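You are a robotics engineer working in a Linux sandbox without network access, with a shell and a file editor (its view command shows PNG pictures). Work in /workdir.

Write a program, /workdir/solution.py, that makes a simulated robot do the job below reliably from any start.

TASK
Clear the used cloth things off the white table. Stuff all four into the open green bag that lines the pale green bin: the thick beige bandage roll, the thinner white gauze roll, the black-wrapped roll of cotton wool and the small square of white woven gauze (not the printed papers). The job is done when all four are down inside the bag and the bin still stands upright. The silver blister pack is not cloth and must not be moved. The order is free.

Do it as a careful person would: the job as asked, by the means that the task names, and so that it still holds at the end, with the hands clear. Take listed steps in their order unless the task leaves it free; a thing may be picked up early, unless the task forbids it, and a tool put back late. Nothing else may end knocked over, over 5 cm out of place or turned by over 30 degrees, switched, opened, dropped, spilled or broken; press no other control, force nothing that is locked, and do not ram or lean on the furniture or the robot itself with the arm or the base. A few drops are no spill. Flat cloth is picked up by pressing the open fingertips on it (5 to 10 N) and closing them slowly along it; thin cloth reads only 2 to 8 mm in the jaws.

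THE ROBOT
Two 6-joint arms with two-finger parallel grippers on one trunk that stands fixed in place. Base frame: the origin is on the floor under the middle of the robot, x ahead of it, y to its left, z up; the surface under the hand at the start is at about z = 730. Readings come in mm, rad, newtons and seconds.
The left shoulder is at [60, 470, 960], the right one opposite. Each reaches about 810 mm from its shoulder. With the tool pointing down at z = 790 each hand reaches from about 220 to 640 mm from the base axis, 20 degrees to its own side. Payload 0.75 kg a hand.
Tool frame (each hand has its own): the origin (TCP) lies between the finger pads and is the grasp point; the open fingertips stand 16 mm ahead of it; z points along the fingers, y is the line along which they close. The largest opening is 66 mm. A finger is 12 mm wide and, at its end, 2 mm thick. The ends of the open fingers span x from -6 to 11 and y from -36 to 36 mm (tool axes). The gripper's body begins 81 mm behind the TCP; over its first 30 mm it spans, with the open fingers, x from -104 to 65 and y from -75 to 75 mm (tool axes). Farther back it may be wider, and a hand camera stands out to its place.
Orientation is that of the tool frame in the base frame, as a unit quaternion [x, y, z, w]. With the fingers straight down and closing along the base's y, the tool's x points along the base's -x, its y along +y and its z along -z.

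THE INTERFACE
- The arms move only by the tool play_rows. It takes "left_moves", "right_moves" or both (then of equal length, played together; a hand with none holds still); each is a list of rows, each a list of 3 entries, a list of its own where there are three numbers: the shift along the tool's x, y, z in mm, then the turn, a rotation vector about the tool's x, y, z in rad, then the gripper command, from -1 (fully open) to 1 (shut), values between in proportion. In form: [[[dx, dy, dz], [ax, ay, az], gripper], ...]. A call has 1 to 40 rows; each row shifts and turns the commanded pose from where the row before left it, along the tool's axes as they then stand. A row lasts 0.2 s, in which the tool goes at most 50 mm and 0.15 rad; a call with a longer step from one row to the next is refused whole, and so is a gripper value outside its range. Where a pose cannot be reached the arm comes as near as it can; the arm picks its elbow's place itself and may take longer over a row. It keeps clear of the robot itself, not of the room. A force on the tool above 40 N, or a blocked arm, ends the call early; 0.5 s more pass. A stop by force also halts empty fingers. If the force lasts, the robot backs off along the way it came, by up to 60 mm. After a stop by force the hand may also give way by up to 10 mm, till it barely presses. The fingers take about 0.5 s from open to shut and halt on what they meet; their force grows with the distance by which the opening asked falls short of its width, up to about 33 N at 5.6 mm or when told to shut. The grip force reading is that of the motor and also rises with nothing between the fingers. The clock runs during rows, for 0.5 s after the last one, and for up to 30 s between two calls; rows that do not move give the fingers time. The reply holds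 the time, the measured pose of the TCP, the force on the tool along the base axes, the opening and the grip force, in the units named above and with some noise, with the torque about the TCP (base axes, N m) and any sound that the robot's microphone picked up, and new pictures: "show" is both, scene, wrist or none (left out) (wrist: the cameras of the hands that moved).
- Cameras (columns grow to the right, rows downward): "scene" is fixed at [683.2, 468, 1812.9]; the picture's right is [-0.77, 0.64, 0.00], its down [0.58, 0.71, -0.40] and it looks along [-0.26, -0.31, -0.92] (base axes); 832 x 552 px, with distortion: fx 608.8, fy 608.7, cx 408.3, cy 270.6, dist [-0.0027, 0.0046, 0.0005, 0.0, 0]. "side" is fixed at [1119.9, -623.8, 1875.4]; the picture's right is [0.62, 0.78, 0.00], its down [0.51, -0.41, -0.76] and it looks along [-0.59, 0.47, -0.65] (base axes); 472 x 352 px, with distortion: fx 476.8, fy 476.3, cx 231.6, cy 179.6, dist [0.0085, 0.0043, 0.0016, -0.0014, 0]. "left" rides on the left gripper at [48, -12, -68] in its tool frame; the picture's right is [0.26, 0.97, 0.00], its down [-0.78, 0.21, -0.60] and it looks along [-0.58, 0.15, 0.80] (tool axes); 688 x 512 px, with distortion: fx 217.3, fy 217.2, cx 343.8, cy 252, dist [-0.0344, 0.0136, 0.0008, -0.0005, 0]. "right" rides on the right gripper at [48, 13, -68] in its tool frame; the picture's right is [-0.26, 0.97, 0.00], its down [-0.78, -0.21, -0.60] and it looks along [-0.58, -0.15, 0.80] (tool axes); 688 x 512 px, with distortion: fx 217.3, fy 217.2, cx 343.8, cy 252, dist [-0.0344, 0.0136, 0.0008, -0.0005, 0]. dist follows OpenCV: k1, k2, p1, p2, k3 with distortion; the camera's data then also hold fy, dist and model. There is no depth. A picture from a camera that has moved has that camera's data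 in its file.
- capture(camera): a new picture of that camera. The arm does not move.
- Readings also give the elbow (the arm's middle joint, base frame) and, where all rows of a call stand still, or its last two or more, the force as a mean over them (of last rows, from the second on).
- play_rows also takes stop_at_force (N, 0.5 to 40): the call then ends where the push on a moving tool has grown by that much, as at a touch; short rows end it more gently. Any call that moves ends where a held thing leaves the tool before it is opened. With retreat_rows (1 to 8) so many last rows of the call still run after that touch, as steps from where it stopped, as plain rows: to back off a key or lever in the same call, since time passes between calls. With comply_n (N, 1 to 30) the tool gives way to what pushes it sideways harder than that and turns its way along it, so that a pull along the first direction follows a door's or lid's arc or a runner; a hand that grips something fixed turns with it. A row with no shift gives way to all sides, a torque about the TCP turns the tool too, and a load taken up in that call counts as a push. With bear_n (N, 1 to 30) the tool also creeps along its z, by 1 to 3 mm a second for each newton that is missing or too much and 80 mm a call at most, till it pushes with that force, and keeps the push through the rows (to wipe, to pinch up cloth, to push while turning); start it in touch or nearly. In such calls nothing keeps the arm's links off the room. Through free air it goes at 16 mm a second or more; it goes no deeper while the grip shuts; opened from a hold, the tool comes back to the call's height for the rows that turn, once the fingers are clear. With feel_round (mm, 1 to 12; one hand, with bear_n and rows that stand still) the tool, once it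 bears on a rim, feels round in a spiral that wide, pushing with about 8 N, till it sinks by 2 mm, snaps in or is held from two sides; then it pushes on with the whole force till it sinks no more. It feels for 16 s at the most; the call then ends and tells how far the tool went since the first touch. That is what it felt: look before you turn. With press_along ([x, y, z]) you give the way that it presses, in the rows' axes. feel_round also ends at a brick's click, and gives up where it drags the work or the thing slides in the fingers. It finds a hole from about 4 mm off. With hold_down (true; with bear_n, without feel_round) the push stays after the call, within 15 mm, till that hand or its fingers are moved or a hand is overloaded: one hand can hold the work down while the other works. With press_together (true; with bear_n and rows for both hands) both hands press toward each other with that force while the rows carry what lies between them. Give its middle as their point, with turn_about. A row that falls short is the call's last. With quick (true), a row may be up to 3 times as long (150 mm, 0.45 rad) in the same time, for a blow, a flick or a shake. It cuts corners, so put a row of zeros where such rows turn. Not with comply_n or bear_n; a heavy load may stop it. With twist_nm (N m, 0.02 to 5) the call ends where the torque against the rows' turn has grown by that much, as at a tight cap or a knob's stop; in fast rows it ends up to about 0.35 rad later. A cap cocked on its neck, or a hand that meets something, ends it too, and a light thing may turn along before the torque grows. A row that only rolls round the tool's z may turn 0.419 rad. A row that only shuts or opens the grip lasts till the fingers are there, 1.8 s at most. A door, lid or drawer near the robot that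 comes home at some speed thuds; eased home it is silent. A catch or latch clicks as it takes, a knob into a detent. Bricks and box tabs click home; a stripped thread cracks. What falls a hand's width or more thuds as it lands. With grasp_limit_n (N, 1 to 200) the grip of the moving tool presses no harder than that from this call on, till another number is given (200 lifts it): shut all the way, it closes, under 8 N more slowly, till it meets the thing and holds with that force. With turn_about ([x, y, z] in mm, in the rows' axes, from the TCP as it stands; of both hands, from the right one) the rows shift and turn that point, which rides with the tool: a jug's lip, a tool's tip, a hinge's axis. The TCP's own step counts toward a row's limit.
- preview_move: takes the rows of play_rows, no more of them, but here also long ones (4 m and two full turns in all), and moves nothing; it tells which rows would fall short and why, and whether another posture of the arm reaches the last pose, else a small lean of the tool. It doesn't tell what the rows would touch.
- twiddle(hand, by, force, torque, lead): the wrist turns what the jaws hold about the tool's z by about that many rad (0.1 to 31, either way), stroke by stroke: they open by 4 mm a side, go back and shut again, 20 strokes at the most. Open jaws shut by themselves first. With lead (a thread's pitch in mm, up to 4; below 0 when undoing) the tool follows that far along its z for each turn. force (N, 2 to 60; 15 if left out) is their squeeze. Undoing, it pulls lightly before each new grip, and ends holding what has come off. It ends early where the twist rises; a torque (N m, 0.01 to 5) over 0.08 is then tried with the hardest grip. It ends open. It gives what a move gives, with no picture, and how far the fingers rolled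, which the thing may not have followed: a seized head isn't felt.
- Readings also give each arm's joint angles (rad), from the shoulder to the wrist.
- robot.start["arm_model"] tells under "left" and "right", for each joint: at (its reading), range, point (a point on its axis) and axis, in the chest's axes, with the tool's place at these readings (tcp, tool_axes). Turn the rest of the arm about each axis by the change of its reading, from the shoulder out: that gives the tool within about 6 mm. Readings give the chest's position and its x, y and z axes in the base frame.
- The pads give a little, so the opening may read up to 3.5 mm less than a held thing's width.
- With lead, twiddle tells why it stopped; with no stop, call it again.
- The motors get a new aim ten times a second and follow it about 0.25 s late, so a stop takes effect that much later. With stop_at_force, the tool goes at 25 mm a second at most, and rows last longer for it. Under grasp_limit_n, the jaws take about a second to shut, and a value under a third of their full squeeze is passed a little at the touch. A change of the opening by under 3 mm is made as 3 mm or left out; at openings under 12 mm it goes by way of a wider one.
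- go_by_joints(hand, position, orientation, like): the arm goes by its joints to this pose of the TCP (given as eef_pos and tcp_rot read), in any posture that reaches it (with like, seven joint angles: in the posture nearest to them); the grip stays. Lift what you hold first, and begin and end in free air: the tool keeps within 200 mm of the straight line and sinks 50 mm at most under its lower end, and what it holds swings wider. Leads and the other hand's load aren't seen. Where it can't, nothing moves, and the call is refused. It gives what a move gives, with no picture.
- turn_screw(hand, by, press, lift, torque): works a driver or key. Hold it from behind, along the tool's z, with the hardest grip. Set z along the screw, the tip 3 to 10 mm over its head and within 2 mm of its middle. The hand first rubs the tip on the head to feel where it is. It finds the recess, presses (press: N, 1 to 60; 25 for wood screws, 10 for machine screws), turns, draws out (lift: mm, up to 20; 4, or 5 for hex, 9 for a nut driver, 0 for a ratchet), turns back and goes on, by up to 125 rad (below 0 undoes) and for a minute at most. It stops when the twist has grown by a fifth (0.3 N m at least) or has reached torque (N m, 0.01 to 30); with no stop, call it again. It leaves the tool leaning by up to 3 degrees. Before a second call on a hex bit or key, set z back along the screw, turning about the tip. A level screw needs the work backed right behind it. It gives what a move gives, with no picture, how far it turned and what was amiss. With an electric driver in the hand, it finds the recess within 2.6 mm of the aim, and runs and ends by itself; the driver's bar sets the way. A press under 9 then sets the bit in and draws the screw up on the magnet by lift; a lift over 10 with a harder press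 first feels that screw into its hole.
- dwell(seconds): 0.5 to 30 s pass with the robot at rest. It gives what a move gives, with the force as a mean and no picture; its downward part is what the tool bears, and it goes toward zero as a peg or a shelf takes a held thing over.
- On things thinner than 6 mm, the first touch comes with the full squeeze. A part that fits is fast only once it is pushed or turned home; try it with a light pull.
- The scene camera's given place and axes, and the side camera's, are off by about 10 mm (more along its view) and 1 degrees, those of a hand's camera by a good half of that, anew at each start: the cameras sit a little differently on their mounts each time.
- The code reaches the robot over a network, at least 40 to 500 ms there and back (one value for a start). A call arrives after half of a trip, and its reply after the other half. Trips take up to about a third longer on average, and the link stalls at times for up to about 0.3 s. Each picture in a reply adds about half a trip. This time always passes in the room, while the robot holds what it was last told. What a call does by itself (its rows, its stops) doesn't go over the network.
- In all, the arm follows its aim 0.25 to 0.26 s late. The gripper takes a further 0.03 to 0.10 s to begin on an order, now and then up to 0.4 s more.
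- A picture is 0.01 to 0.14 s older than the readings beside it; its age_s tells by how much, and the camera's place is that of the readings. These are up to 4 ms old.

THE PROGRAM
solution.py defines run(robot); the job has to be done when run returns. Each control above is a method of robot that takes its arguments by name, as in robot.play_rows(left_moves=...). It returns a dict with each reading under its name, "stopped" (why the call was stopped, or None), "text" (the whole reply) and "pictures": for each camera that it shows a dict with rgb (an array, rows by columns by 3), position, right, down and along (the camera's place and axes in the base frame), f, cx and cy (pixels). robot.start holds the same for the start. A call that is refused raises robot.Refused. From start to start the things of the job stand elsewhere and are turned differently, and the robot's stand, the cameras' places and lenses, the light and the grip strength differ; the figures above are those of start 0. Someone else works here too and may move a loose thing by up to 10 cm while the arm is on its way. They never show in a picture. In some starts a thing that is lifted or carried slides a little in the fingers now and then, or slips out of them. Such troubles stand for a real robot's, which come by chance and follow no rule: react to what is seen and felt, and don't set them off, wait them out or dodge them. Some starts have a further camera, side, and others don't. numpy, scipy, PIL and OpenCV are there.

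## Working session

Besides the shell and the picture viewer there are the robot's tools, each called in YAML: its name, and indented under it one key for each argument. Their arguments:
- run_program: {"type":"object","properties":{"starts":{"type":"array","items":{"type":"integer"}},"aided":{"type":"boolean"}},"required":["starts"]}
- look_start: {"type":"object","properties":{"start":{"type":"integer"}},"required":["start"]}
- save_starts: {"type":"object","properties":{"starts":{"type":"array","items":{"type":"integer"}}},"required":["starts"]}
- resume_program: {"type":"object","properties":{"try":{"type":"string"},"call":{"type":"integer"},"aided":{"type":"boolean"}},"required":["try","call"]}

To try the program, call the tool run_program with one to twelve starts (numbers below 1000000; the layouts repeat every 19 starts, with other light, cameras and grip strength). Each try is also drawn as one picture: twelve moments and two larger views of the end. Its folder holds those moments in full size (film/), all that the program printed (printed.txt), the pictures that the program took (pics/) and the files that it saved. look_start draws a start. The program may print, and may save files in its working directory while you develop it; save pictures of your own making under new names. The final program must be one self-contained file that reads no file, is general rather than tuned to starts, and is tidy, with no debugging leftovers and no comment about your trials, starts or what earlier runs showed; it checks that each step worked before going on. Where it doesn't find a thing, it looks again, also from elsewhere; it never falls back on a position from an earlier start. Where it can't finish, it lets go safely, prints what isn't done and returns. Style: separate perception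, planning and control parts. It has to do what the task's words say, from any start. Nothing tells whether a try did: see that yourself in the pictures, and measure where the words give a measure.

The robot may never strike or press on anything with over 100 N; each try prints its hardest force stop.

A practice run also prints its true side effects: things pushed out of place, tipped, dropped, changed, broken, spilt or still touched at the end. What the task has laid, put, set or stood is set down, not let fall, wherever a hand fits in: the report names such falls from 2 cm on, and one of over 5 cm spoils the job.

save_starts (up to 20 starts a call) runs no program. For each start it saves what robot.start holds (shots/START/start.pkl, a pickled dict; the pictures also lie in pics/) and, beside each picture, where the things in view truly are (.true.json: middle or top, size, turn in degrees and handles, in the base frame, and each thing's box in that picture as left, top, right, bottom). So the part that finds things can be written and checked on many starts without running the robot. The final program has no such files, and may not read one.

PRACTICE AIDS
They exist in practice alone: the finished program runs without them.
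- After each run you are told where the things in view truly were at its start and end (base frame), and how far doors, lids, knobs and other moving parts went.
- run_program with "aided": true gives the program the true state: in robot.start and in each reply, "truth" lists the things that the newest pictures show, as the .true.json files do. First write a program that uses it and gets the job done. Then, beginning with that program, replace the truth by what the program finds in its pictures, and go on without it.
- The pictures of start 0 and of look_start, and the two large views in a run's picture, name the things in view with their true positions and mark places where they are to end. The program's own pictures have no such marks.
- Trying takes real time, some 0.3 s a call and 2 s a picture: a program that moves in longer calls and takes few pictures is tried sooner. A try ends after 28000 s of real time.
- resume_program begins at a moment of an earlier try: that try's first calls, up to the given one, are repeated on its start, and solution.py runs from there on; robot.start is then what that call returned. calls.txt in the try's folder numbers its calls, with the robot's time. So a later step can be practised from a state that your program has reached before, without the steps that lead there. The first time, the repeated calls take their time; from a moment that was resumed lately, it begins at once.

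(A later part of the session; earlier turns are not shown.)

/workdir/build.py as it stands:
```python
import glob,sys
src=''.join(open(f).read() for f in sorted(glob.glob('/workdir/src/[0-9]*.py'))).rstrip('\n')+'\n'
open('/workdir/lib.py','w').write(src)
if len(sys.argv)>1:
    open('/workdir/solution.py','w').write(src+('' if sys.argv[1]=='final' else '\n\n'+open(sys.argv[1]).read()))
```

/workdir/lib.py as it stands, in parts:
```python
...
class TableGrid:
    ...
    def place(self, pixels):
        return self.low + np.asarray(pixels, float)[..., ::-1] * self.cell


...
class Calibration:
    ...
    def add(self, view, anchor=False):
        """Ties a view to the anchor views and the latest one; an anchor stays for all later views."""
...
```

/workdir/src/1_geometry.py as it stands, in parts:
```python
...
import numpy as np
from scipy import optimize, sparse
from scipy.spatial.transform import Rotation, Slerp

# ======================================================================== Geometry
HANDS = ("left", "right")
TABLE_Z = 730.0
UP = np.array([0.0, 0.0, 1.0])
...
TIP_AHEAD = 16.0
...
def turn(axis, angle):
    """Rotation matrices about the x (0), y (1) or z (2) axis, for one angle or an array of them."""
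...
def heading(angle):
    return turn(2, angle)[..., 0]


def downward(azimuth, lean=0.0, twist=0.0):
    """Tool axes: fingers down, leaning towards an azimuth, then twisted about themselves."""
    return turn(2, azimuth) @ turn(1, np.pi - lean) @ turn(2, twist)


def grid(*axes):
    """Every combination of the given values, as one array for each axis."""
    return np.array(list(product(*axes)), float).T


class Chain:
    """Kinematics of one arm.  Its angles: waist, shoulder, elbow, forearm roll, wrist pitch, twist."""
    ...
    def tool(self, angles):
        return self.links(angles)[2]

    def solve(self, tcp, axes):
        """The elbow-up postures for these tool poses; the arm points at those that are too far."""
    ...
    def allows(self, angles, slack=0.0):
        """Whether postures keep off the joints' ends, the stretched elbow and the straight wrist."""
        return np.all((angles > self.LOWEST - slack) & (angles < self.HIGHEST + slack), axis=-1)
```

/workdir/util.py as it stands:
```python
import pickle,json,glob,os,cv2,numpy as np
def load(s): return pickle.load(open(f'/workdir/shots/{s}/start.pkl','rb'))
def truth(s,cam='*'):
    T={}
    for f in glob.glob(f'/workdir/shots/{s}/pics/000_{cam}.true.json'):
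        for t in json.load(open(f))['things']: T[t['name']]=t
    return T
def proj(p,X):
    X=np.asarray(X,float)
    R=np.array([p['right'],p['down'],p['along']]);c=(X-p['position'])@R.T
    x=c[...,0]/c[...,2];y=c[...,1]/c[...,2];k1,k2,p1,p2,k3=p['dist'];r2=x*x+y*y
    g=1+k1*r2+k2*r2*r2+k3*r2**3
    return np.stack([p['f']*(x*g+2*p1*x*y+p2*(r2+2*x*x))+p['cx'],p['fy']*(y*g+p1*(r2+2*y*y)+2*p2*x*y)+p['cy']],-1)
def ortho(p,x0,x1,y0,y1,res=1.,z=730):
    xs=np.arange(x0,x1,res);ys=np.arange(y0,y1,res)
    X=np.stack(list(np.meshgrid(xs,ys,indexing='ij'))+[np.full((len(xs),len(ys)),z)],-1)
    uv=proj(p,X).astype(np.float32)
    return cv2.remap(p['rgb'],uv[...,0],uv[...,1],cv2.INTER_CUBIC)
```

View /workdir/v/a.png

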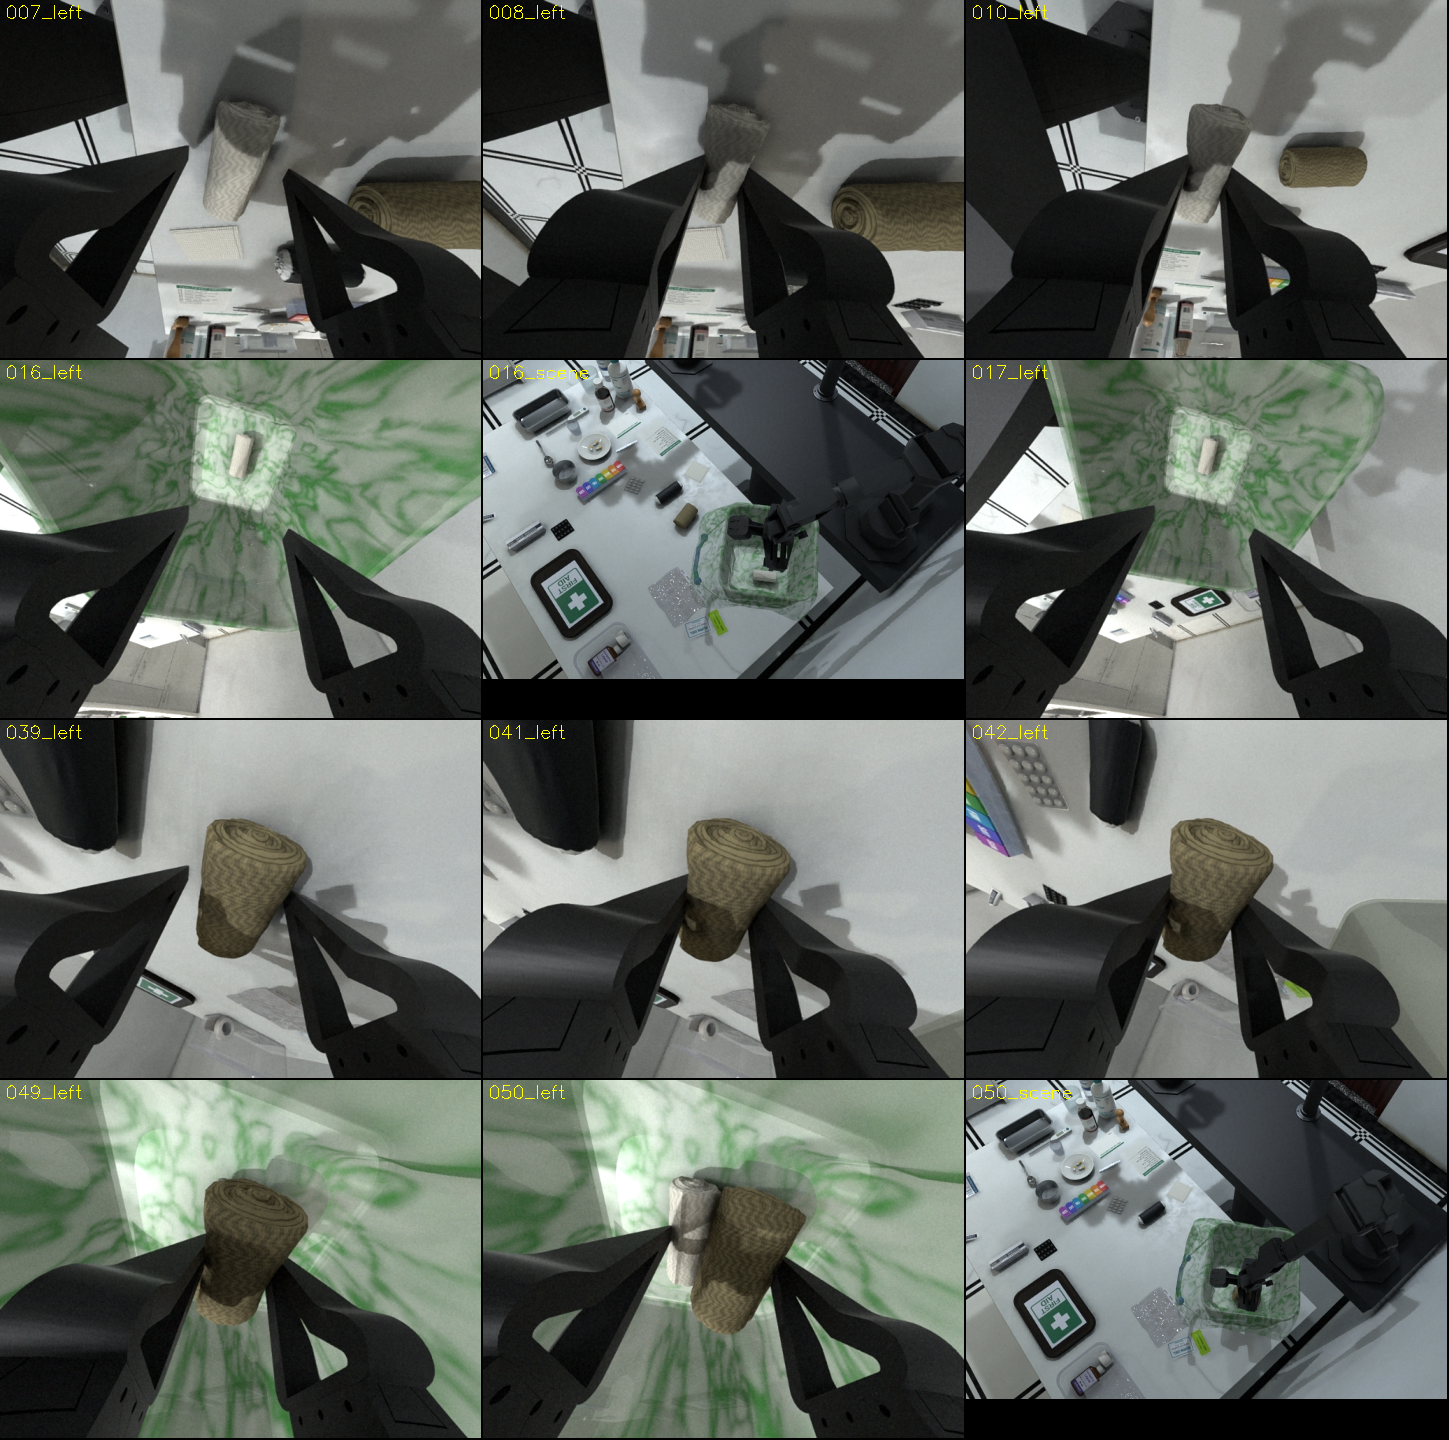

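```bash
cd /workdir && python3 - <<'EOF'
s=open('src/1_geometry.py').read()
s=s.replace("from scipy import optimize, sparse\n","from scipy import optimize, sparse\nfrom scipy.sparse.csgraph import dijkstra\n")
s=s.rstrip('\n')+'''


def box_points(x, y, z, spacing=30.0):
    """Points all over the faces of a box with these ranges."""
    points = grid(*(np.linspace(*span, int(np.ceil(np.ptp(span) / spacing)) + 1) for span in (x, y, z))).T
    return points[((points == points.min(0)) | (points == points.max(0))).any(1)]


FINGER_POINTS = np.array([np.add(tip, share * np.subtract(root, tip)) * (1, side, 1)
                          for tip, root in (((-6, 36, TIP_AHEAD), (-22, 62, -70)), ((11, 36, TIP_AHEAD), (26, 62, -70)))
                          for share in np.linspace(0, 1, 5) for side in (-1, 1)])
HAND_POINTS = np.vstack([box_points((-25, 30), (-75, 75), (-111, -70)),      # the fingers' rail
                         box_points((-110, -55), (-27, 27), (-138, -88)),    # the block on its back
                         box_points((42, 66), (-25, 25), (-90, -63), 50)])   # the camera
LINK_RADIUS = 40.0


def arm_points(chain, postures):
    """Points on the fingers and on the hand, and along the middle of the links."""
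    (shoulder, _), (elbow, _), (tcp, axes) = chain.links(postures)
    wrist, palm = (tcp - back * axes[..., 2] for back in (chain.WRIST_TO_TCP, 130))
    links = [a + share * (b - a) for a, b, count in ((shoulder, elbow, 5), (elbow, wrist, 10), (wrist, palm, 2))
             for share in np.linspace(0, 1, count + 1)[1:]]
    return carried(FINGER_POINTS, tcp, axes), carried(HAND_POINTS, tcp, axes), np.stack(links, -2)


def carried(points, tcp, axes):
    """Points of the tool's frame in the base frame."""
    return tcp[..., None, :] + points @ np.swapaxes(axes, -1, -2)


@dataclass(frozen=True)
class Kind:
    name: str
    length: float
    width: float
    flat: bool = False

    @property
    def radius(self):
        return 1.0 if self.flat else self.width / 2


SQUARE = Kind("gauze square", 70, 70, flat=True)
GAUZE = Kind("gauze roll", 70, 28)
BANDAGE = Kind("bandage roll", 77, 41)
COTTON = Kind("cotton wool roll", 90, 33)
KINDS = SQUARE, GAUZE, BANDAGE, COTTON


@dataclass
class Thing:
    """A thing that lies on the table, with the heading of its long side."""

    kind: Kind
    place: np.ndarray
    yaw: float
    score: float = 0.0

    @property
    def centre(self):
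        return np.append(self.place, TABLE_Z + self.kind.radius)

    def spine(self):
        return self.centre + np.outer(np.linspace(-0.45, 0.45, 5) * self.kind.length, heading(self.yaw))

    def distance(self, points):
        along, across, up = np.moveaxis((points - self.centre) @ turn(2, self.yaw), -1, 0)
        return np.maximum(np.abs(along) - self.kind.length / 2, np.hypot(across, up) - self.kind.radius)


def rounded_box_distance(x, y, half_x, half_y, corner):
    x, y = np.abs(x) - half_x + corner, np.abs(y) - half_y + corner
    return np.hypot(np.maximum(x, 0), np.maximum(y, 0)) + np.minimum(np.maximum(x, y), 0) - corner


@dataclass
class Bin:
    """The tapering square bin.  The bag's skirt hangs round it and bulges over the handle, at `yaw`."""

    place: np.ndarray
    yaw: float

    FLOOR_Z, HEM_Z, HANDLE_Z, RIM_Z = TABLE_Z + np.array([6, 118, 152, 262])
    RIM_HALF, FOOT_HALF, CORNER = 117.0, 93.0, 33.0
    SKIRT_HALF, BULGE = 132.0, 58.0

    def _local(self, points):
        x, y = points[..., 0] - self.place[0], points[..., 1] - self.place[1]
        cos, sin = np.cos(self.yaw), np.sin(self.yaw)
        return cos * x + sin * y, cos * y - sin * x, points[..., 2]

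    def _beyond_wall(self, x, y, z):
        half = np.interp(z, (TABLE_Z, self.RIM_Z), (self.FOOT_HALF, self.RIM_HALF))
        return rounded_box_distance(x, y, half, half, self.CORNER)

    def outside(self, points):
        """Distance from the bin as a solid block, skirt and handle included."""
        x, y, z = self._local(points)
        drop = np.interp(z, (self.HANDLE_Z + 30, self.RIM_Z), (1, 0))
        half, bulge = self.RIM_HALF + drop * (self.SKIRT_HALF - self.RIM_HALF), drop * self.BULGE / 2
        skirt = rounded_box_distance(x - bulge, y, half + bulge, half, self.CORNER + 22 * drop)
        aside = np.minimum(self._beyond_wall(x, y, z), np.maximum(skirt, self.HEM_Z - z))
        return np.maximum(aside, z - self.RIM_Z)

    def inside(self, points):
        """Distance from the bag's walls, positive within them."""
        x, y, z = self._local(points)
        return -self._beyond_wall(x, y, z) - np.interp(z, (TABLE_Z, self.RIM_Z), (4, 8))

    def distance(self, points):
        return np.maximum(self.outside(points), self.inside(points))
'''
open('src/1_geometry.py','w').write(s)
EOF
cat > src/6_plan.py <<'EOF'

# ======================================================================== Planning

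@dataclass
class Load:
    """A held thing, as a row of balls in the tool's frame."""

    points: np.ndarray
    radius: float

    @classmethod
    def of(cls, thing, tcp, axes):
        if thing.kind.flat:
            return cls(np.array([[-15.0, 0, TIP_AHEAD], [15.0, 0, TIP_AHEAD]]), 20.0)
        return cls((thing.spine() - tcp) @ axes, thing.kind.radius)


@dataclass
class Stroke:
    """A straight way for one hand, from free air down to where it takes or leaves a thing."""

    hand: str
    tcp: np.ndarray
    axes: np.ndarray
    back: np.ndarray
    cost: float

    @property
    def top(self):
        return self.tcp + self.back


class Space:
    """The room that an arm has between the bin, the rolls and whatever else stands on the table."""

    LOW_CLUTTER, TALL_CLUTTER = 25.0, 220.0
    ROOMY = 50.0

    def __init__(self, bin_, things):
        self.bin, self.things = bin_, things

    def bin_clearance(self, chain, postures, load=None):
        fingers, hand, links = arm_points(chain, postures)
        parts = [(fingers, 0), (hand, 0), (links, LINK_RADIUS)]
        if load:
            parts.append((carried(load.points, *chain.tool(postures)), load.radius))
        return np.min([self.bin.distance(points).min(-1) - radius for points, radius in parts], 0)

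    def table_clearance(self, chain, postures, target):
        """Room between the hand and what lies round the target."""
        fingers, hand, _ = arm_points(chain, postures)
        both = np.concatenate([fingers, hand], -2)
        return np.min([hand[..., 2].min(-1) - TABLE_Z - self.LOW_CLUTTER]
                      + [thing.distance(both).min(-1) for thing in self.things
                         if thing.kind != target.kind and not thing.kind.flat], 0)

    def travel_clearance(self, chain, postures, load, ends):
        """Room on the way: away from its ends, the hand passes over anything that may stand there."""
        points = np.concatenate(arm_points(chain, postures)[:2], -2)
        away = np.min([np.linalg.norm(points[..., :2] - end[:2], axis=-1) for end in ends], 0)
        above = points[..., 2] - TABLE_Z - np.interp(away, (130, 380), (self.LOW_CLUTTER + 20, self.TALL_CLUTTER))
        return np.minimum(above.min(-1), self.bin_clearance(chain, postures, load))

    def route(self, chain, start, goal, load=None):
        """The shortest roomy way between two postures through a net of random ones, or None."""
        ends = np.array([start, goal])
        places = chain.tool(ends)[0]
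        room_at_ends = self.travel_clearance(chain, ends, load, places)

        def leg(a, b):
            return np.linspace(a, b, int(np.abs(b - a).max() / 0.05) + 2)

        def roomy(postures):
            from_ends = np.abs(postures[:, None, :5] - ends[:, :5]).max(-1)
            need = np.minimum((room_at_ends + 60 * from_ends).min(1), self.ROOMY) - 4
            return self.travel_clearance(chain, postures, load, places) >= need

        random = np.random.default_rng(0)
        nodes = start + random.uniform(-0.1, 1.1, (1500, 1)).clip(0, 1) * (goal - start)
        nodes += random.normal(size=nodes.shape) * (0.3, 0.35, 0.35, 0.2, 0.3, 0.2) * random.uniform(0.2, 1, (1500, 1))
        nodes = nodes[chain.allows(nodes)]
        nodes = np.vstack([ends, nodes[roomy(nodes)][:200]])
        marks = np.hstack([chain.tool(nodes)[0], 120 * nodes])
        lengths = np.linalg.norm(marks[:, None] - marks, axis=-1) + 25
        for _ in range(600):
            before = dijkstra(lengths, indices=1, return_predecessors=True)[1]
            if before[0] < 0:
                break
            path = [0]
            while path[-1] != 1:
                path.append(before[path[-1]])
            legs = {(i, j): leg(nodes[i], nodes[j]) for i, j in zip(path, path[1:])}
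            blocked = [pair for pair, postures in legs.items() if not roomy(postures).all()]
            if not blocked:
                return np.vstack(list(legs.values()))
            for i, j in blocked:
                lengths[i, j] = lengths[j, i] = np.inf
        return None


def straight(chain, start, end):
    """Postures along the straight line between two tool poses."""
    share = np.linspace(0, 1, 17)[1:]
    axes = Slerp([0, 1], Rotation.from_matrix([start[1], end[1]]))(share).as_matrix()
    return chain.solve(start[0] + np.outer(share, end[0] - start[0]), axes)


def shortfall(value, wanted):
    """Zero where a value is as large as wanted, growing to one where it is nil."""
    return np.maximum(1 - value / wanted, 0)**2


def grasp_poses(chain, thing):
    """Tool poses that would take hold of a thing, and how awkward each of them is."""
    azimuth = chain.azimuth(thing.place)
    if thing.kind.flat:
        swing, lean, flip = grid(np.radians(np.arange(-90, 91, 15)), np.radians(np.arange(0, 37, 4)), (0, np.pi))
        axes = downward(azimuth + swing, lean, flip)
        tcp = thing.centre - axes @ (2.5, 0, TIP_AHEAD)
        tcp[:, 2] += 8.5 * np.sin(lean)
        return tcp, axes, 2.5 * lean**2 + 0.1 * np.abs(swing)
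    way, lean, tilt, skew, slide = grid((0, np.pi), np.radians(np.arange(-42, 43, 7)), np.radians(np.arange(-18, 19, 6)),
                                        np.radians(np.arange(-24, 25, 12)), np.array([-0.2, 0, 0.2]) * thing.kind.length)
    axes = turn(2, thing.yaw + way + skew) @ turn(0, tilt) @ turn(1, np.pi - lean)
    tcp = thing.centre + np.outer(slide, heading(thing.yaw))
    lowest_tip = carried(FINGER_POINTS, tcp, axes)[..., 2].min(1)
    rise = np.maximum(TABLE_Z + TIP_HEIGHT - lowest_tip, 0)
    tcp = tcp + rise[:, None] * (turn(2, thing.yaw + way + skew) @ turn(0, tilt))[..., 2] / np.cos(tilt)[:, None]
    bite = (tcp[:, 2] - thing.centre[2]) / np.cos(tilt)
    bite = TIP_AHEAD * np.cos(lean) + 6 * np.abs(np.sin(lean)) - bite
    cost = 1.2 * lean**2 + 5 * tilt**2 + 4 * skew**2 + (slide / 25)**2 + 3 * shortfall(bite, 8)
    return tcp[bite > 2], axes[bite > 2], cost[bite > 2]


TIP_HEIGHT = 7.0
STROKE_LENGTH = 100.0


def plan_grasp(chain, space, thing, near=None):
    """The best way for a hand down to a thing, or None; `near` is a posture to stay close to."""
    tcp, axes, cost = grasp_poses(chain, thing)
    best = None
    for back in (-axes[..., 2], (UP - axes[..., 2]) / np.linalg.norm(UP - axes[..., 2], axis=1)[:, None]):
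        back = STROKE_LENGTH * back
        postures = np.stack([chain.solve(tcp + share * back, axes) for share in np.linspace(0, 1, 4)], 1)
        total = (cost + 1.5 * shortfall(postures[..., 2].min(1) - chain.LOWEST[2], 0.35)
                 + 0.15 * postures[:, 0, 3]**2 + 0.04 * postures[:, 0, 5]**2)
        if near is not None:
            total += np.linalg.norm(postures[:, -1] - near, axis=1)
        total[~chain.allows(postures).all(1)] = np.inf
        order = np.argsort(total)[:np.isfinite(total).sum()]
        for batch in np.split(order, np.arange(100, len(order), 100)):
            if not len(batch) or (best and total[batch[0]] > best.cost):
                break
            by_bin = space.bin_clearance(chain, postures[batch]).min(1)
            by_table = space.table_clearance(chain, postures[batch], thing).min(1)
            full = total[batch] + 4 * shortfall(by_bin, 45) + 2 * shortfall(by_table, 18)
            full[(by_bin < 8) | (by_table < 2)] = np.inf
            pick = np.argmin(full)
            if full[pick] < (best.cost if best else np.inf):
                best = Stroke(chain.hand, tcp[batch[pick]], axes[batch[pick]], back[batch[pick]], full[pick])
    return best


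def plan_release(chain, space, load, pile, used):
    """The way down into the bag that brings the load nearest to the pile, apart from the `used` places."""
    bin_ = space.bin
    yaw, lean, ahead, aside = grid(bin_.yaw + np.radians(np.arange(0, 360, 45)), np.radians([-6, -3, 0, 3, 6]),
                                   (6, 14, 22, 30), (-8, 0, 8))
    azimuth = chain.azimuth(bin_.place)
    axes = downward(azimuth, lean, azimuth - yaw)
    below = -(load.points @ axes[:, 2].T).min(0) + load.radius
    bottom = np.append(bin_.place, bin_.FLOOR_Z + pile) + 110 * axes[..., 2] * (1, 1, 0) + below[:, None] * UP
    bottom += ahead[:, None] * axes[..., 0] * (1, 1, 0) + aside[:, None] * axes[..., 1] * (1, 1, 0)
    gaps = np.array([bin_.RIM_Z + Space.ROOMY + 10 - bin_.FLOOR_Z - pile, 220, 170, 120, 80, 50, 30, 15, 0])
    postures = chain.solve(bottom[:, None] + np.outer(gaps, UP), axes[:, None])
    room = np.where(chain.allows(postures), space.bin_clearance(chain, postures, load), -np.inf)
    room = np.minimum.accumulate(room, axis=1)
    crowding = sum(shortfall(np.linalg.norm(bottom[:, :2] - place[:2], axis=1), 50) for place in used)
    cost = 6 * shortfall(room, 24) + gaps / 50 + (0.06 * postures[:, 0, 5]**2 + 0.4 * crowding)[:, None]
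    cost[(room < 6) | (gaps > 170)] = np.inf
    pick, level = np.unravel_index(np.argmin(cost), cost.shape)
    if np.isinf(cost[pick, level]):
        return None
    return Stroke(chain.hand, bottom[pick] + gaps[level] * UP, axes[pick], (gaps[0] - gaps[level]) * UP,
                  cost[pick, level])
EOF
python3 build.py; cat > t9.py <<'EOF'
from lib import *
from util import load,truth
import time
np.set_printoptions(suppress=True,precision=0,linewidth=200)
NAMES={'gauze swab':(SQUARE,21),'gauze bandage':(GAUZE,91),'crepe bandage':(BANDAGE,17),'cotton wool roll':(COTTON,1)}
for s in range(19):
    st=load(s);T=truth(s);ch={h:Chain(h,st) for h in HANDS}
    th=[Thing(k,np.array(T[n]['centre'][:2]),np.radians(y)) for n,(k,y) in NAMES.items()]
    sp=Space(Bin(np.array(T['waste bin']['centre'][:2]),np.radians(T['waste bin']['yaw'])),th)
    out=[];t=time.process_time()
    for x in th:
        g={h:plan_grasp(ch[h],sp,x) for h in HANDS}
        o=x.kind.name[:7]
        for h in HANDS:
            k=g[h]
            o+=' -' if k is None else ' %.1f(l%.0f c%.0f)'%(k.cost,np.degrees(np.arccos(-k.axes[2,2])),sp.bin_clearance(ch[h],ch[h].solve(k.tcp,k.axes)))
        out.append(o)
    t1=time.process_time()
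    k=g['left'] or g['right'];ld=Load.of(x,k.tcp,k.axes);r=plan_release(ch['left'],sp,ld,0,[]);t2=time.process_time()
    q=ch['left'].solve(r.tcp,r.axes)
    k=plan_grasp(ch['left'],sp,th[0]);p=None if k is None else sp.route(ch['left'],ch['left'].solve(k.top,k.axes),ch['left'].solve(r.top,r.axes),ld)
    print(s,' | '.join(out),'| rel z%.0f c%.0f'%(r.tcp[2],sp.bin_clearance(ch['left'],q,ld)),None if p is None else len(p),'t %.1f %.1f %.1f'%(t1-t,t2-t1,time.process_time()-t2))
EOF
OMP_NUM_THREADS=1 python3 t9.py
```

```text
0 gauze s 0.1(l12 c78) 0.0(l0 c126) | gauze r 0.1(l0 c57) 0.1(l0 c43) | bandage 0.6(l29 c36) 0.5(l22 c40) | cotton  1.4(l35 c60) 0.0(l0 c129) | rel z782 c13 21 t 0.3 0.1 0.5
1 gauze s 0.0(l4 c88) 0.0(l0 c115) | gauze r 0.1(l0 c43) 0.5(l21 c69) | bandage 0.9(l28 c32) 1.7(l35 c63) | cotton  0.9(l35 c72) 0.2(l21 c124) | rel z783 c13 24 t 0.2 0.1 0.5
2 gauze s 0.0(l4 c60) 0.0(l0 c119) | gauze r 0.1(l0 c43) 0.5(l21 c76) | bandage 1.2(l28 c26) 1.7(l35 c70) | cotton  0.9(l35 c46) 0.2(l21 c137) | rel z783 c13 22 t 0.2 0.1 0.4
3 gauze s 0.2(l12 c41) 0.0(l0 c84) | gauze r 1.4(l28 c41) 0.5(l21 c42) | bandage 4.8(l42 c11) 2.5(l35 c20) | cotton  4.2(l35 c13) 0.0(l0 c79) | rel z793 c14 27 t 0.4 0.1 1.9
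4 gauze s 0.0(l4 c88) 0.0(l0 c119) | gauze r 0.1(l7 c48) 0.5(l21 c66) | bandage 0.7(l35 c43) 1.7(l35 c76) | cotton  0.9(l35 c67) 0.2(l21 c143) | rel z785 c13 20 t 0.2 0.1 0.5
5 gauze s 0.0(l0 c79) 0.0(l0 c171) | gauze r 0.1(l0 c58) 0.2(l7 c70) | bandage 0.4(l14 c34) 0.7(l35 c89) | cotton  0.4(l21 c51) 0.1(l7 c164) | rel z775 c12 25 t 0.2 0.1 0.7
6 gauze s 0.1(l12 c112) 0.0(l0 c127) | gauze r 0.1(l0 c44) 0.6(l28 c81) | bandage 0.5(l28 c41) - | cotton  3.0(l35 c71) 0.5(l28 c157) | rel z794 c14 20 t 0.1 0.1 0.8
7 gauze s 0.1(l12 c84) 0.0(l0 c131) | gauze r 0.1(l7 c45) 0.6(l28 c87) | bandage 1.0(l35 c31) - | cotton  3.0(l35 c47) 0.5(l28 c149) | rel z795 c13 20 t 0.2 0.1 1.1
8 gauze s 0.0(l4 c53) 0.0(l0 c159) | gauze r 0.1(l0 c44) 0.5(l21 c113) | bandage 1.1(l29 c28) 1.7(l35 c111) | cotton  0.9(l35 c40) 0.2(l21 c176) | rel z783 c13 26 t 0.2 0.1 0.7
9 gauze s 0.0(l4 c86) 0.0(l0 c141) | gauze r 0.1(l7 c52) 0.5(l21 c71) | bandage 0.7(l35 c40) 1.7(l35 c107) | cotton  0.9(l35 c67) 0.2(l21 c168) | rel z785 c13 25 t 0.2 0.1 0.7
10 gauze s 0.1(l8 c41) 0.0(l0 c53) | gauze r 0.9(l28 c32) 0.9(l28 c40) | bandage - - | cotton  1.9(l35 c28) 0.2(l21 c41) | rel z793 c14 19 t 0.5 0.1 1.0
11 gauze s 0.0(l0 c53) 0.0(l0 c43) | gauze r 3.5(l35 c15) 3.5(l35 c15) | bandage - - | cotton  0.8(l35 c42) 0.6(l28 c55) | rel z784 c13 20 t 0.4 0.1 0.4
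12 gauze s 0.0(l4 c84) 0.0(l0 c141) | gauze r 0.1(l0 c63) 0.5(l21 c95) | bandage 0.3(l21 c38) 1.7(l35 c94) | cotton  0.9(l35 c71) 0.2(l21 c161) | rel z783 c13 22 t 0.2 0.1 0.5
13 gauze s 0.1(l8 c43) 0.0(l0 c94) | gauze r 0.8(l28 c35) 0.5(l21 c39) | bandage 3.2(l35 c12) 1.7(l35 c50) | cotton  2.1(l35 c26) 0.2(l21 c117) | rel z793 c14 27 t 0.3 0.1 0.4
14 gauze s 0.2(l12 c44) 0.0(l0 c59) | gauze r 1.2(l28 c27) 0.9(l28 c43) | bandage - - | cotton  2.9(l35 c17) 0.2(l21 c44) | rel z793 c14 39 t 0.3 0.1 0.5
15 gauze s 0.0(l4 c96) 0.0(l0 c155) | gauze r 0.1(l0 c51) 0.5(l21 c101) | bandage 0.5(l29 c43) 1.7(l35 c115) | cotton  0.9(l35 c76) 0.2(l21 c180) | rel z785 c13 24 t 0.2 0.1 0.3
16 gauze s 0.1(l12 c100) 0.0(l0 c125) | gauze r 0.1(l0 c55) 0.6(l28 c96) | bandage 1.0(l28 c35) - | cotton  3.0(l35 c68) 0.5(l28 c134) | rel z793 c13 23 t 0.1 0.1 1.2
17 gauze s 0.0(l4 c115) 0.0(l0 c181) | gauze r 0.1(l0 c77) 0.5(l21 c137) | bandage 0.2(l14 c42) 1.7(l35 c114) | cotton  0.9(l35 c98) 0.2(l21 c179) | rel z783 c13 23 t 0.2 0.1 0.5
18 gauze s 0.4(l20 c45) 0.0(l0 c76) | gauze r 2.8(l28 c19) 0.7(l28 c36) | bandage - - | cotton  - 0.5(l28 c95) | rel z795 c14 34 t 0.3 0.1 0.5
```

```bash
cd /workdir && python3 - <<'EOF'
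s=open('src/1_geometry.py').read()
s=s.replace("""                         box_points((42, 66), (-25, 25), (-90, -63), 50)])   # the camera
""","""                         [(x, y, z) for x, z in ((57, -62), (67, -80), (55, -95)) for y in (-25, 25)]])  # the camera
JAW_POINTS = grid((-8, 12), (-33, 33), (-40, -25, -10, 3, TIP_AHEAD)).T
""")
open('src/1_geometry.py','w').write(s)
s=open('src/6_plan.py').read()
a=s.index("    def table_clearance");b=s.index("    def travel_clearance")
s=s[:a]+'''    def table_clearance(self, chain, postures, target):
        """The hand's room beside the other rolls, and its height over the table."""
        fingers, hand, _ = arm_points(chain, postures)
        both, height = np.concatenate([fingers, hand], -2), hand[..., 2].min(-1) - TABLE_Z
        return np.min([height] + [thing.distance(both).min(-1) for thing in self.things
                                  if thing.kind != target.kind and not thing.kind.flat], 0), height

'''+s[b:]
a=s.index("    way, lean, tilt, skew, slide = grid(");b=s.index("TIP_HEIGHT = 7.0")
s=s[:a]+'''    way, lean, tilt, skew, slide, extra = grid(
        (0, np.pi), np.radians(np.arange(-60, 61, 6)), np.radians(np.arange(-18, 19, 6)),
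        np.radians(np.arange(-30, 31, 10)), np.linspace(-0.26, 0.26, 5) * thing.kind.length, (0, 6))
    upright = turn(2, thing.yaw + way + skew) @ turn(0, tilt)
    axes = upright @ turn(1, np.pi - lean)
    tcp = thing.centre + np.outer(slide, heading(thing.yaw))
    rise = np.maximum(TABLE_Z + TIP_HEIGHT - carried(FINGER_POINTS, tcp, axes)[..., 2].min(1), 0) / np.cos(tilt) + extra
    tcp += rise[:, None] * upright[..., 2]
    bite = TIP_AHEAD * np.cos(lean) + 6 * np.abs(np.sin(lean)) - rise
    leeway = thing.distance(carried(JAW_POINTS, tcp, axes)).min(1)
    cost = (1.2 * lean**2 + 5 * tilt**2 + 3 * skew**2 + (slide / 25)**2
            + 3 * shortfall(bite, 10) + 3 * shortfall(leeway, 12))
    sound = (bite > 2) & (leeway > 3)
    return tcp[sound], axes[sound], cost[sound]


'''+s[b:]
s=s.replace('''            by_table = space.table_clearance(chain, postures[batch], thing).min(1)
            full = total[batch] + 4 * shortfall(by_bin, 45) + 2 * shortfall(by_table, 18)
            full[(by_bin < 8) | (by_table < 2)] = np.inf
''','''            by_rolls, height = np.min(space.table_clearance(chain, postures[batch], thing), -1)
            full = total[batch] + 4 * shortfall(by_bin, 45) + 2 * shortfall(by_rolls, 18) + 2 * shortfall(height, 40)
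            full[(by_bin < 5) | (by_rolls < 2) | (height < 8)] = np.inf
''')
s=s.replace("np.interp(away, (130, 380), (self.LOW_CLUTTER + 20, self.TALL_CLUTTER))","np.interp(away, (130, 380), (self.LOW_CLUTTER, self.TALL_CLUTTER))").replace("LOW_CLUTTER, TALL_CLUTTER = 25.0, 220.0","LOW_CLUTTER, TALL_CLUTTER = 45.0, 220.0")
open('src/6_plan.py','w').write(s)
EOF
python3 build.py; OMP_NUM_THREADS=1 python3 t9.py
```

```text
0 gauze s 0.1(l12 c78) 0.0(l0 c126) | gauze r 0.3(l0 c57) 0.3(l0 c43) | bandage 0.7(l24 c39) 0.6(l19 c36) | cotton  1.7(l36 c69) 0.0(l0 c129) | rel z791 c13 21 t 0.7 0.1 0.6
1 gauze s 0.0(l4 c88) 0.0(l0 c115) | gauze r 0.3(l6 c51) 0.6(l18 c69) | bandage 1.0(l30 c37) 1.6(l42 c53) | cotton  0.9(l36 c74) 0.3(l18 c124) | rel z782 c13 24 t 0.5 0.1 0.4
2 gauze s 0.0(l4 c60) 0.0(l0 c119) | gauze r 0.3(l0 c43) 0.6(l18 c76) | bandage 1.1(l42 c37) 1.6(l42 c59) | cotton  1.0(l36 c48) 0.3(l18 c137) | rel z784 c13 22 t 0.5 0.1 0.4
3 gauze s 0.2(l12 c41) 0.0(l0 c84) | gauze r 1.3(l24 c32) 0.6(l18 c42) | bandage 3.6(l48 c15) 2.9(l36 c21) | cotton  3.5(l48 c25) 0.0(l0 c79) | rel z795 c14 26 t 1.2 0.1 0.7
4 gauze s 0.0(l4 c88) 0.0(l0 c119) | gauze r 0.3(l6 c47) 0.6(l18 c66) | bandage 0.7(l36 c40) 1.6(l42 c65) | cotton  0.9(l36 c70) 0.3(l18 c143) | rel z797 c14 20 t 0.5 0.1 1.0
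5 gauze s 0.0(l0 c79) 0.0(l0 c171) | gauze r 0.3(l0 c58) 0.5(l6 c77) | bandage 0.4(l18 c36) 0.8(l31 c88) | cotton  0.5(l24 c56) 0.1(l6 c164) | rel z776 c12 27 t 0.5 0.1 0.2
6 gauze s 0.1(l12 c112) 0.0(l0 c127) | gauze r 0.3(l0 c43) 0.8(l30 c91) | bandage 0.4(l30 c45) - | cotton  2.6(l48 c95) 0.7(l30 c156) | rel z795 c14 18 t 0.6 0.1 0.5
7 gauze s 0.1(l12 c84) 0.0(l0 c131) | gauze r 0.3(l6 c43) 0.8(l30 c97) | bandage 0.8(l36 c40) - | cotton  2.6(l48 c62) 0.7(l30 c147) | rel z797 c14 21 t 0.6 0.1 0.9
8 gauze s 0.0(l4 c53) 0.0(l0 c159) | gauze r 0.3(l0 c44) 0.6(l18 c113) | bandage 1.0(l25 c30) 1.6(l42 c99) | cotton  1.1(l36 c42) 0.3(l18 c176) | rel z784 c13 26 t 0.5 0.1 0.5
9 gauze s 0.0(l4 c86) 0.0(l0 c141) | gauze r 0.3(l6 c50) 0.6(l18 c71) | bandage 0.7(l36 c42) 1.6(l42 c99) | cotton  1.0(l36 c70) 0.3(l18 c170) | rel z785 c13 25 t 0.5 0.1 0.5
10 gauze s 0.1(l8 c41) 0.0(l0 c53) | gauze r 1.0(l24 c31) 1.0(l30 c41) | bandage 7.3(l49 c5) 6.9(l49 c5) | cotton  1.7(l36 c28) 0.3(l18 c41) | rel z788 c13 19 t 1.1 0.1 0.6
11 gauze s 0.0(l0 c53) 0.0(l0 c43) | gauze r 2.2(l36 c27) 2.2(l36 c28) | bandage 7.7(l54 c8) - | cotton  0.6(l30 c40) 0.7(l30 c54) | rel z779 c12 21 t 1.5 0.1 0.8
12 gauze s 0.0(l4 c84) 0.0(l0 c141) | gauze r 0.3(l0 c63) 0.6(l18 c95) | bandage 0.3(l24 c42) 1.6(l42 c83) | cotton  0.9(l36 c73) 0.3(l18 c161) | rel z782 c13 23 t 0.7 0.1 0.6
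13 gauze s 0.1(l8 c43) 0.0(l0 c94) | gauze r 1.0(l30 c43) 0.7(l18 c39) | bandage 3.0(l48 c22) 1.7(l42 c39) | cotton  1.8(l36 c26) 0.3(l18 c117) | rel z788 c13 29 t 1.3 0.1 0.8
14 gauze s 0.2(l12 c44) 0.0(l0 c59) | gauze r 1.2(l30 c35) 0.9(l30 c40) | bandage 5.6(l42 c9) 5.6(l42 c9) | cotton  2.5(l42 c24) 0.3(l18 c43) | rel z794 c14 37 t 1.8 0.1 0.8
15 gauze s 0.0(l4 c96) 0.0(l0 c155) | gauze r 0.3(l0 c51) 0.6(l18 c101) | bandage 0.5(l30 c41) 1.6(l42 c108) | cotton  0.9(l36 c79) 0.3(l18 c181) | rel z782 c13 26 t 0.7 0.1 1.3
16 gauze s 0.1(l12 c100) 0.0(l0 c125) | gauze r 0.3(l0 c55) 0.8(l30 c102) | bandage 0.9(l30 c33) - | cotton  2.6(l48 c90) 0.7(l30 c132) | rel z796 c14 None t 0.5 0.1 2.1
17 gauze s 0.0(l4 c115) 0.0(l0 c181) | gauze r 0.3(l0 c77) 0.6(l18 c137) | bandage 0.2(l12 c39) 1.6(l42 c110) | cotton  1.0(l36 c101) 0.3(l18 c179) | rel z784 c13 23 t 0.5 0.1 0.5
18 gauze s 0.4(l20 c45) 0.0(l0 c76) | gauze r 2.8(l36 c29) 0.8(l30 c46) | bandage 9.6(l55 c5) - | cotton  6.1(l48 c8) 0.7(l30 c94) | rel z803 c14 34 t 1.0 0.1 0.8
```

```bash
cd /workdir && python3 -c "
from util import *
st=load(0);m=st['arm_model']['left'];print(m['range'],m['axis']);print(st['arm_model']['right']['range'])
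for s in range(19):
    T=truth(s);b=T['waste bin'];a=np.radians(b['yaw']);R=np.array([[np.cos(a),-np.sin(a)],[np.sin(a),np.cos(a)]])
    if s%4==0:print(s,[(np.round((np.array(c[:2])-b['centre'][:2])@R).tolist(),c[2]) for c in T['bin liner']['corners']])
"; python3 - <<'EOF'
import cv2,numpy as np
ims=[]
from util import *
for s in (10,11,14,18,3,13):
    st=load(s);T=truth(s);b=np.array(T['waste bin']['centre'])
    for c in ('scene','side'):
        if c not in st['pictures']: continue
        p=st['pictures'][c];u=proj(p,b+[20,-90,0]).astype(int);h=170 if c=='scene' else 105
        im=cv2.copyMakeBorder(p['rgb'],200,200,200,200,0)[u[1]+200-h:u[1]+200+h,u[0]+200-h:u[0]+200+h]
        im=np.clip(im*(200/np.percentile(im,95)),0,255).astype(np.uint8)
        im=cv2.resize(im,(400,400),interpolation=cv2.INTER_CUBIC)[...,::-1].copy();cv2.putText(im,f'{s} {c}',(5,18),0,.6,(0,255,255),1);ims.append(im)
while len(ims)%4: ims.append(ims[0]*0)
cv2.imwrite('v/a.png',np.vstack([np.hstack(ims[i:i+4]) for i in range(0,len(ims),4)]))
EOF
```

```text
[[-3.05433, 3.05433], [-1.81514, 1.22173], [0.0, 0.0], [0.03491, 3.10669], [-3.05433, 3.05433], [-1.8326, 2.19911], [-3.05433, 3.05433]] [[0.0, 0.0, -1.0], [0.7561, 0.6544, 0.0], [0.0, 0.0, 0.0], [0.7561, 0.6544, 0.0], [-0.5978, 0.6907, -0.4069], [0.7558, 0.6549, 0.0013], [0.0073, -0.0104, 0.9999]]
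[[-3.05433, 3.05433], [-1.81514, 1.22173], [0.0, 0.0], [0.03491, 3.10669], [-3.05433, 3.05433], [-1.8326, 2.19911], [-3.05433, 3.05433]]
0 [([-113.0, 135.0], 863.0), ([-124.0, -121.0], 877.0), ([179.0, -120.0], 888.0), ([166.0, 132.0], 883.0)]
4 [([166.0, 133.0], 883.0), ([-113.0, 135.0], 863.0), ([-124.0, -121.0], 877.0), ([179.0, -121.0], 888.0)]
8 [([181.0, -118.0], 888.0), ([164.0, 135.0], 883.0), ([-125.0, 123.0], 862.0), ([-122.0, -123.0], 877.0)]
12 [([181.0, 117.0], 881.0), ([-112.0, 134.0], 863.0), ([-122.0, -120.0], 877.0), ([179.0, -119.0], 888.0)]
16 [([179.0, -121.0], 888.0), ([166.0, 133.0], 883.0), ([-113.0, 136.0], 863.0), ([-124.0, -120.0], 877.0)]
```

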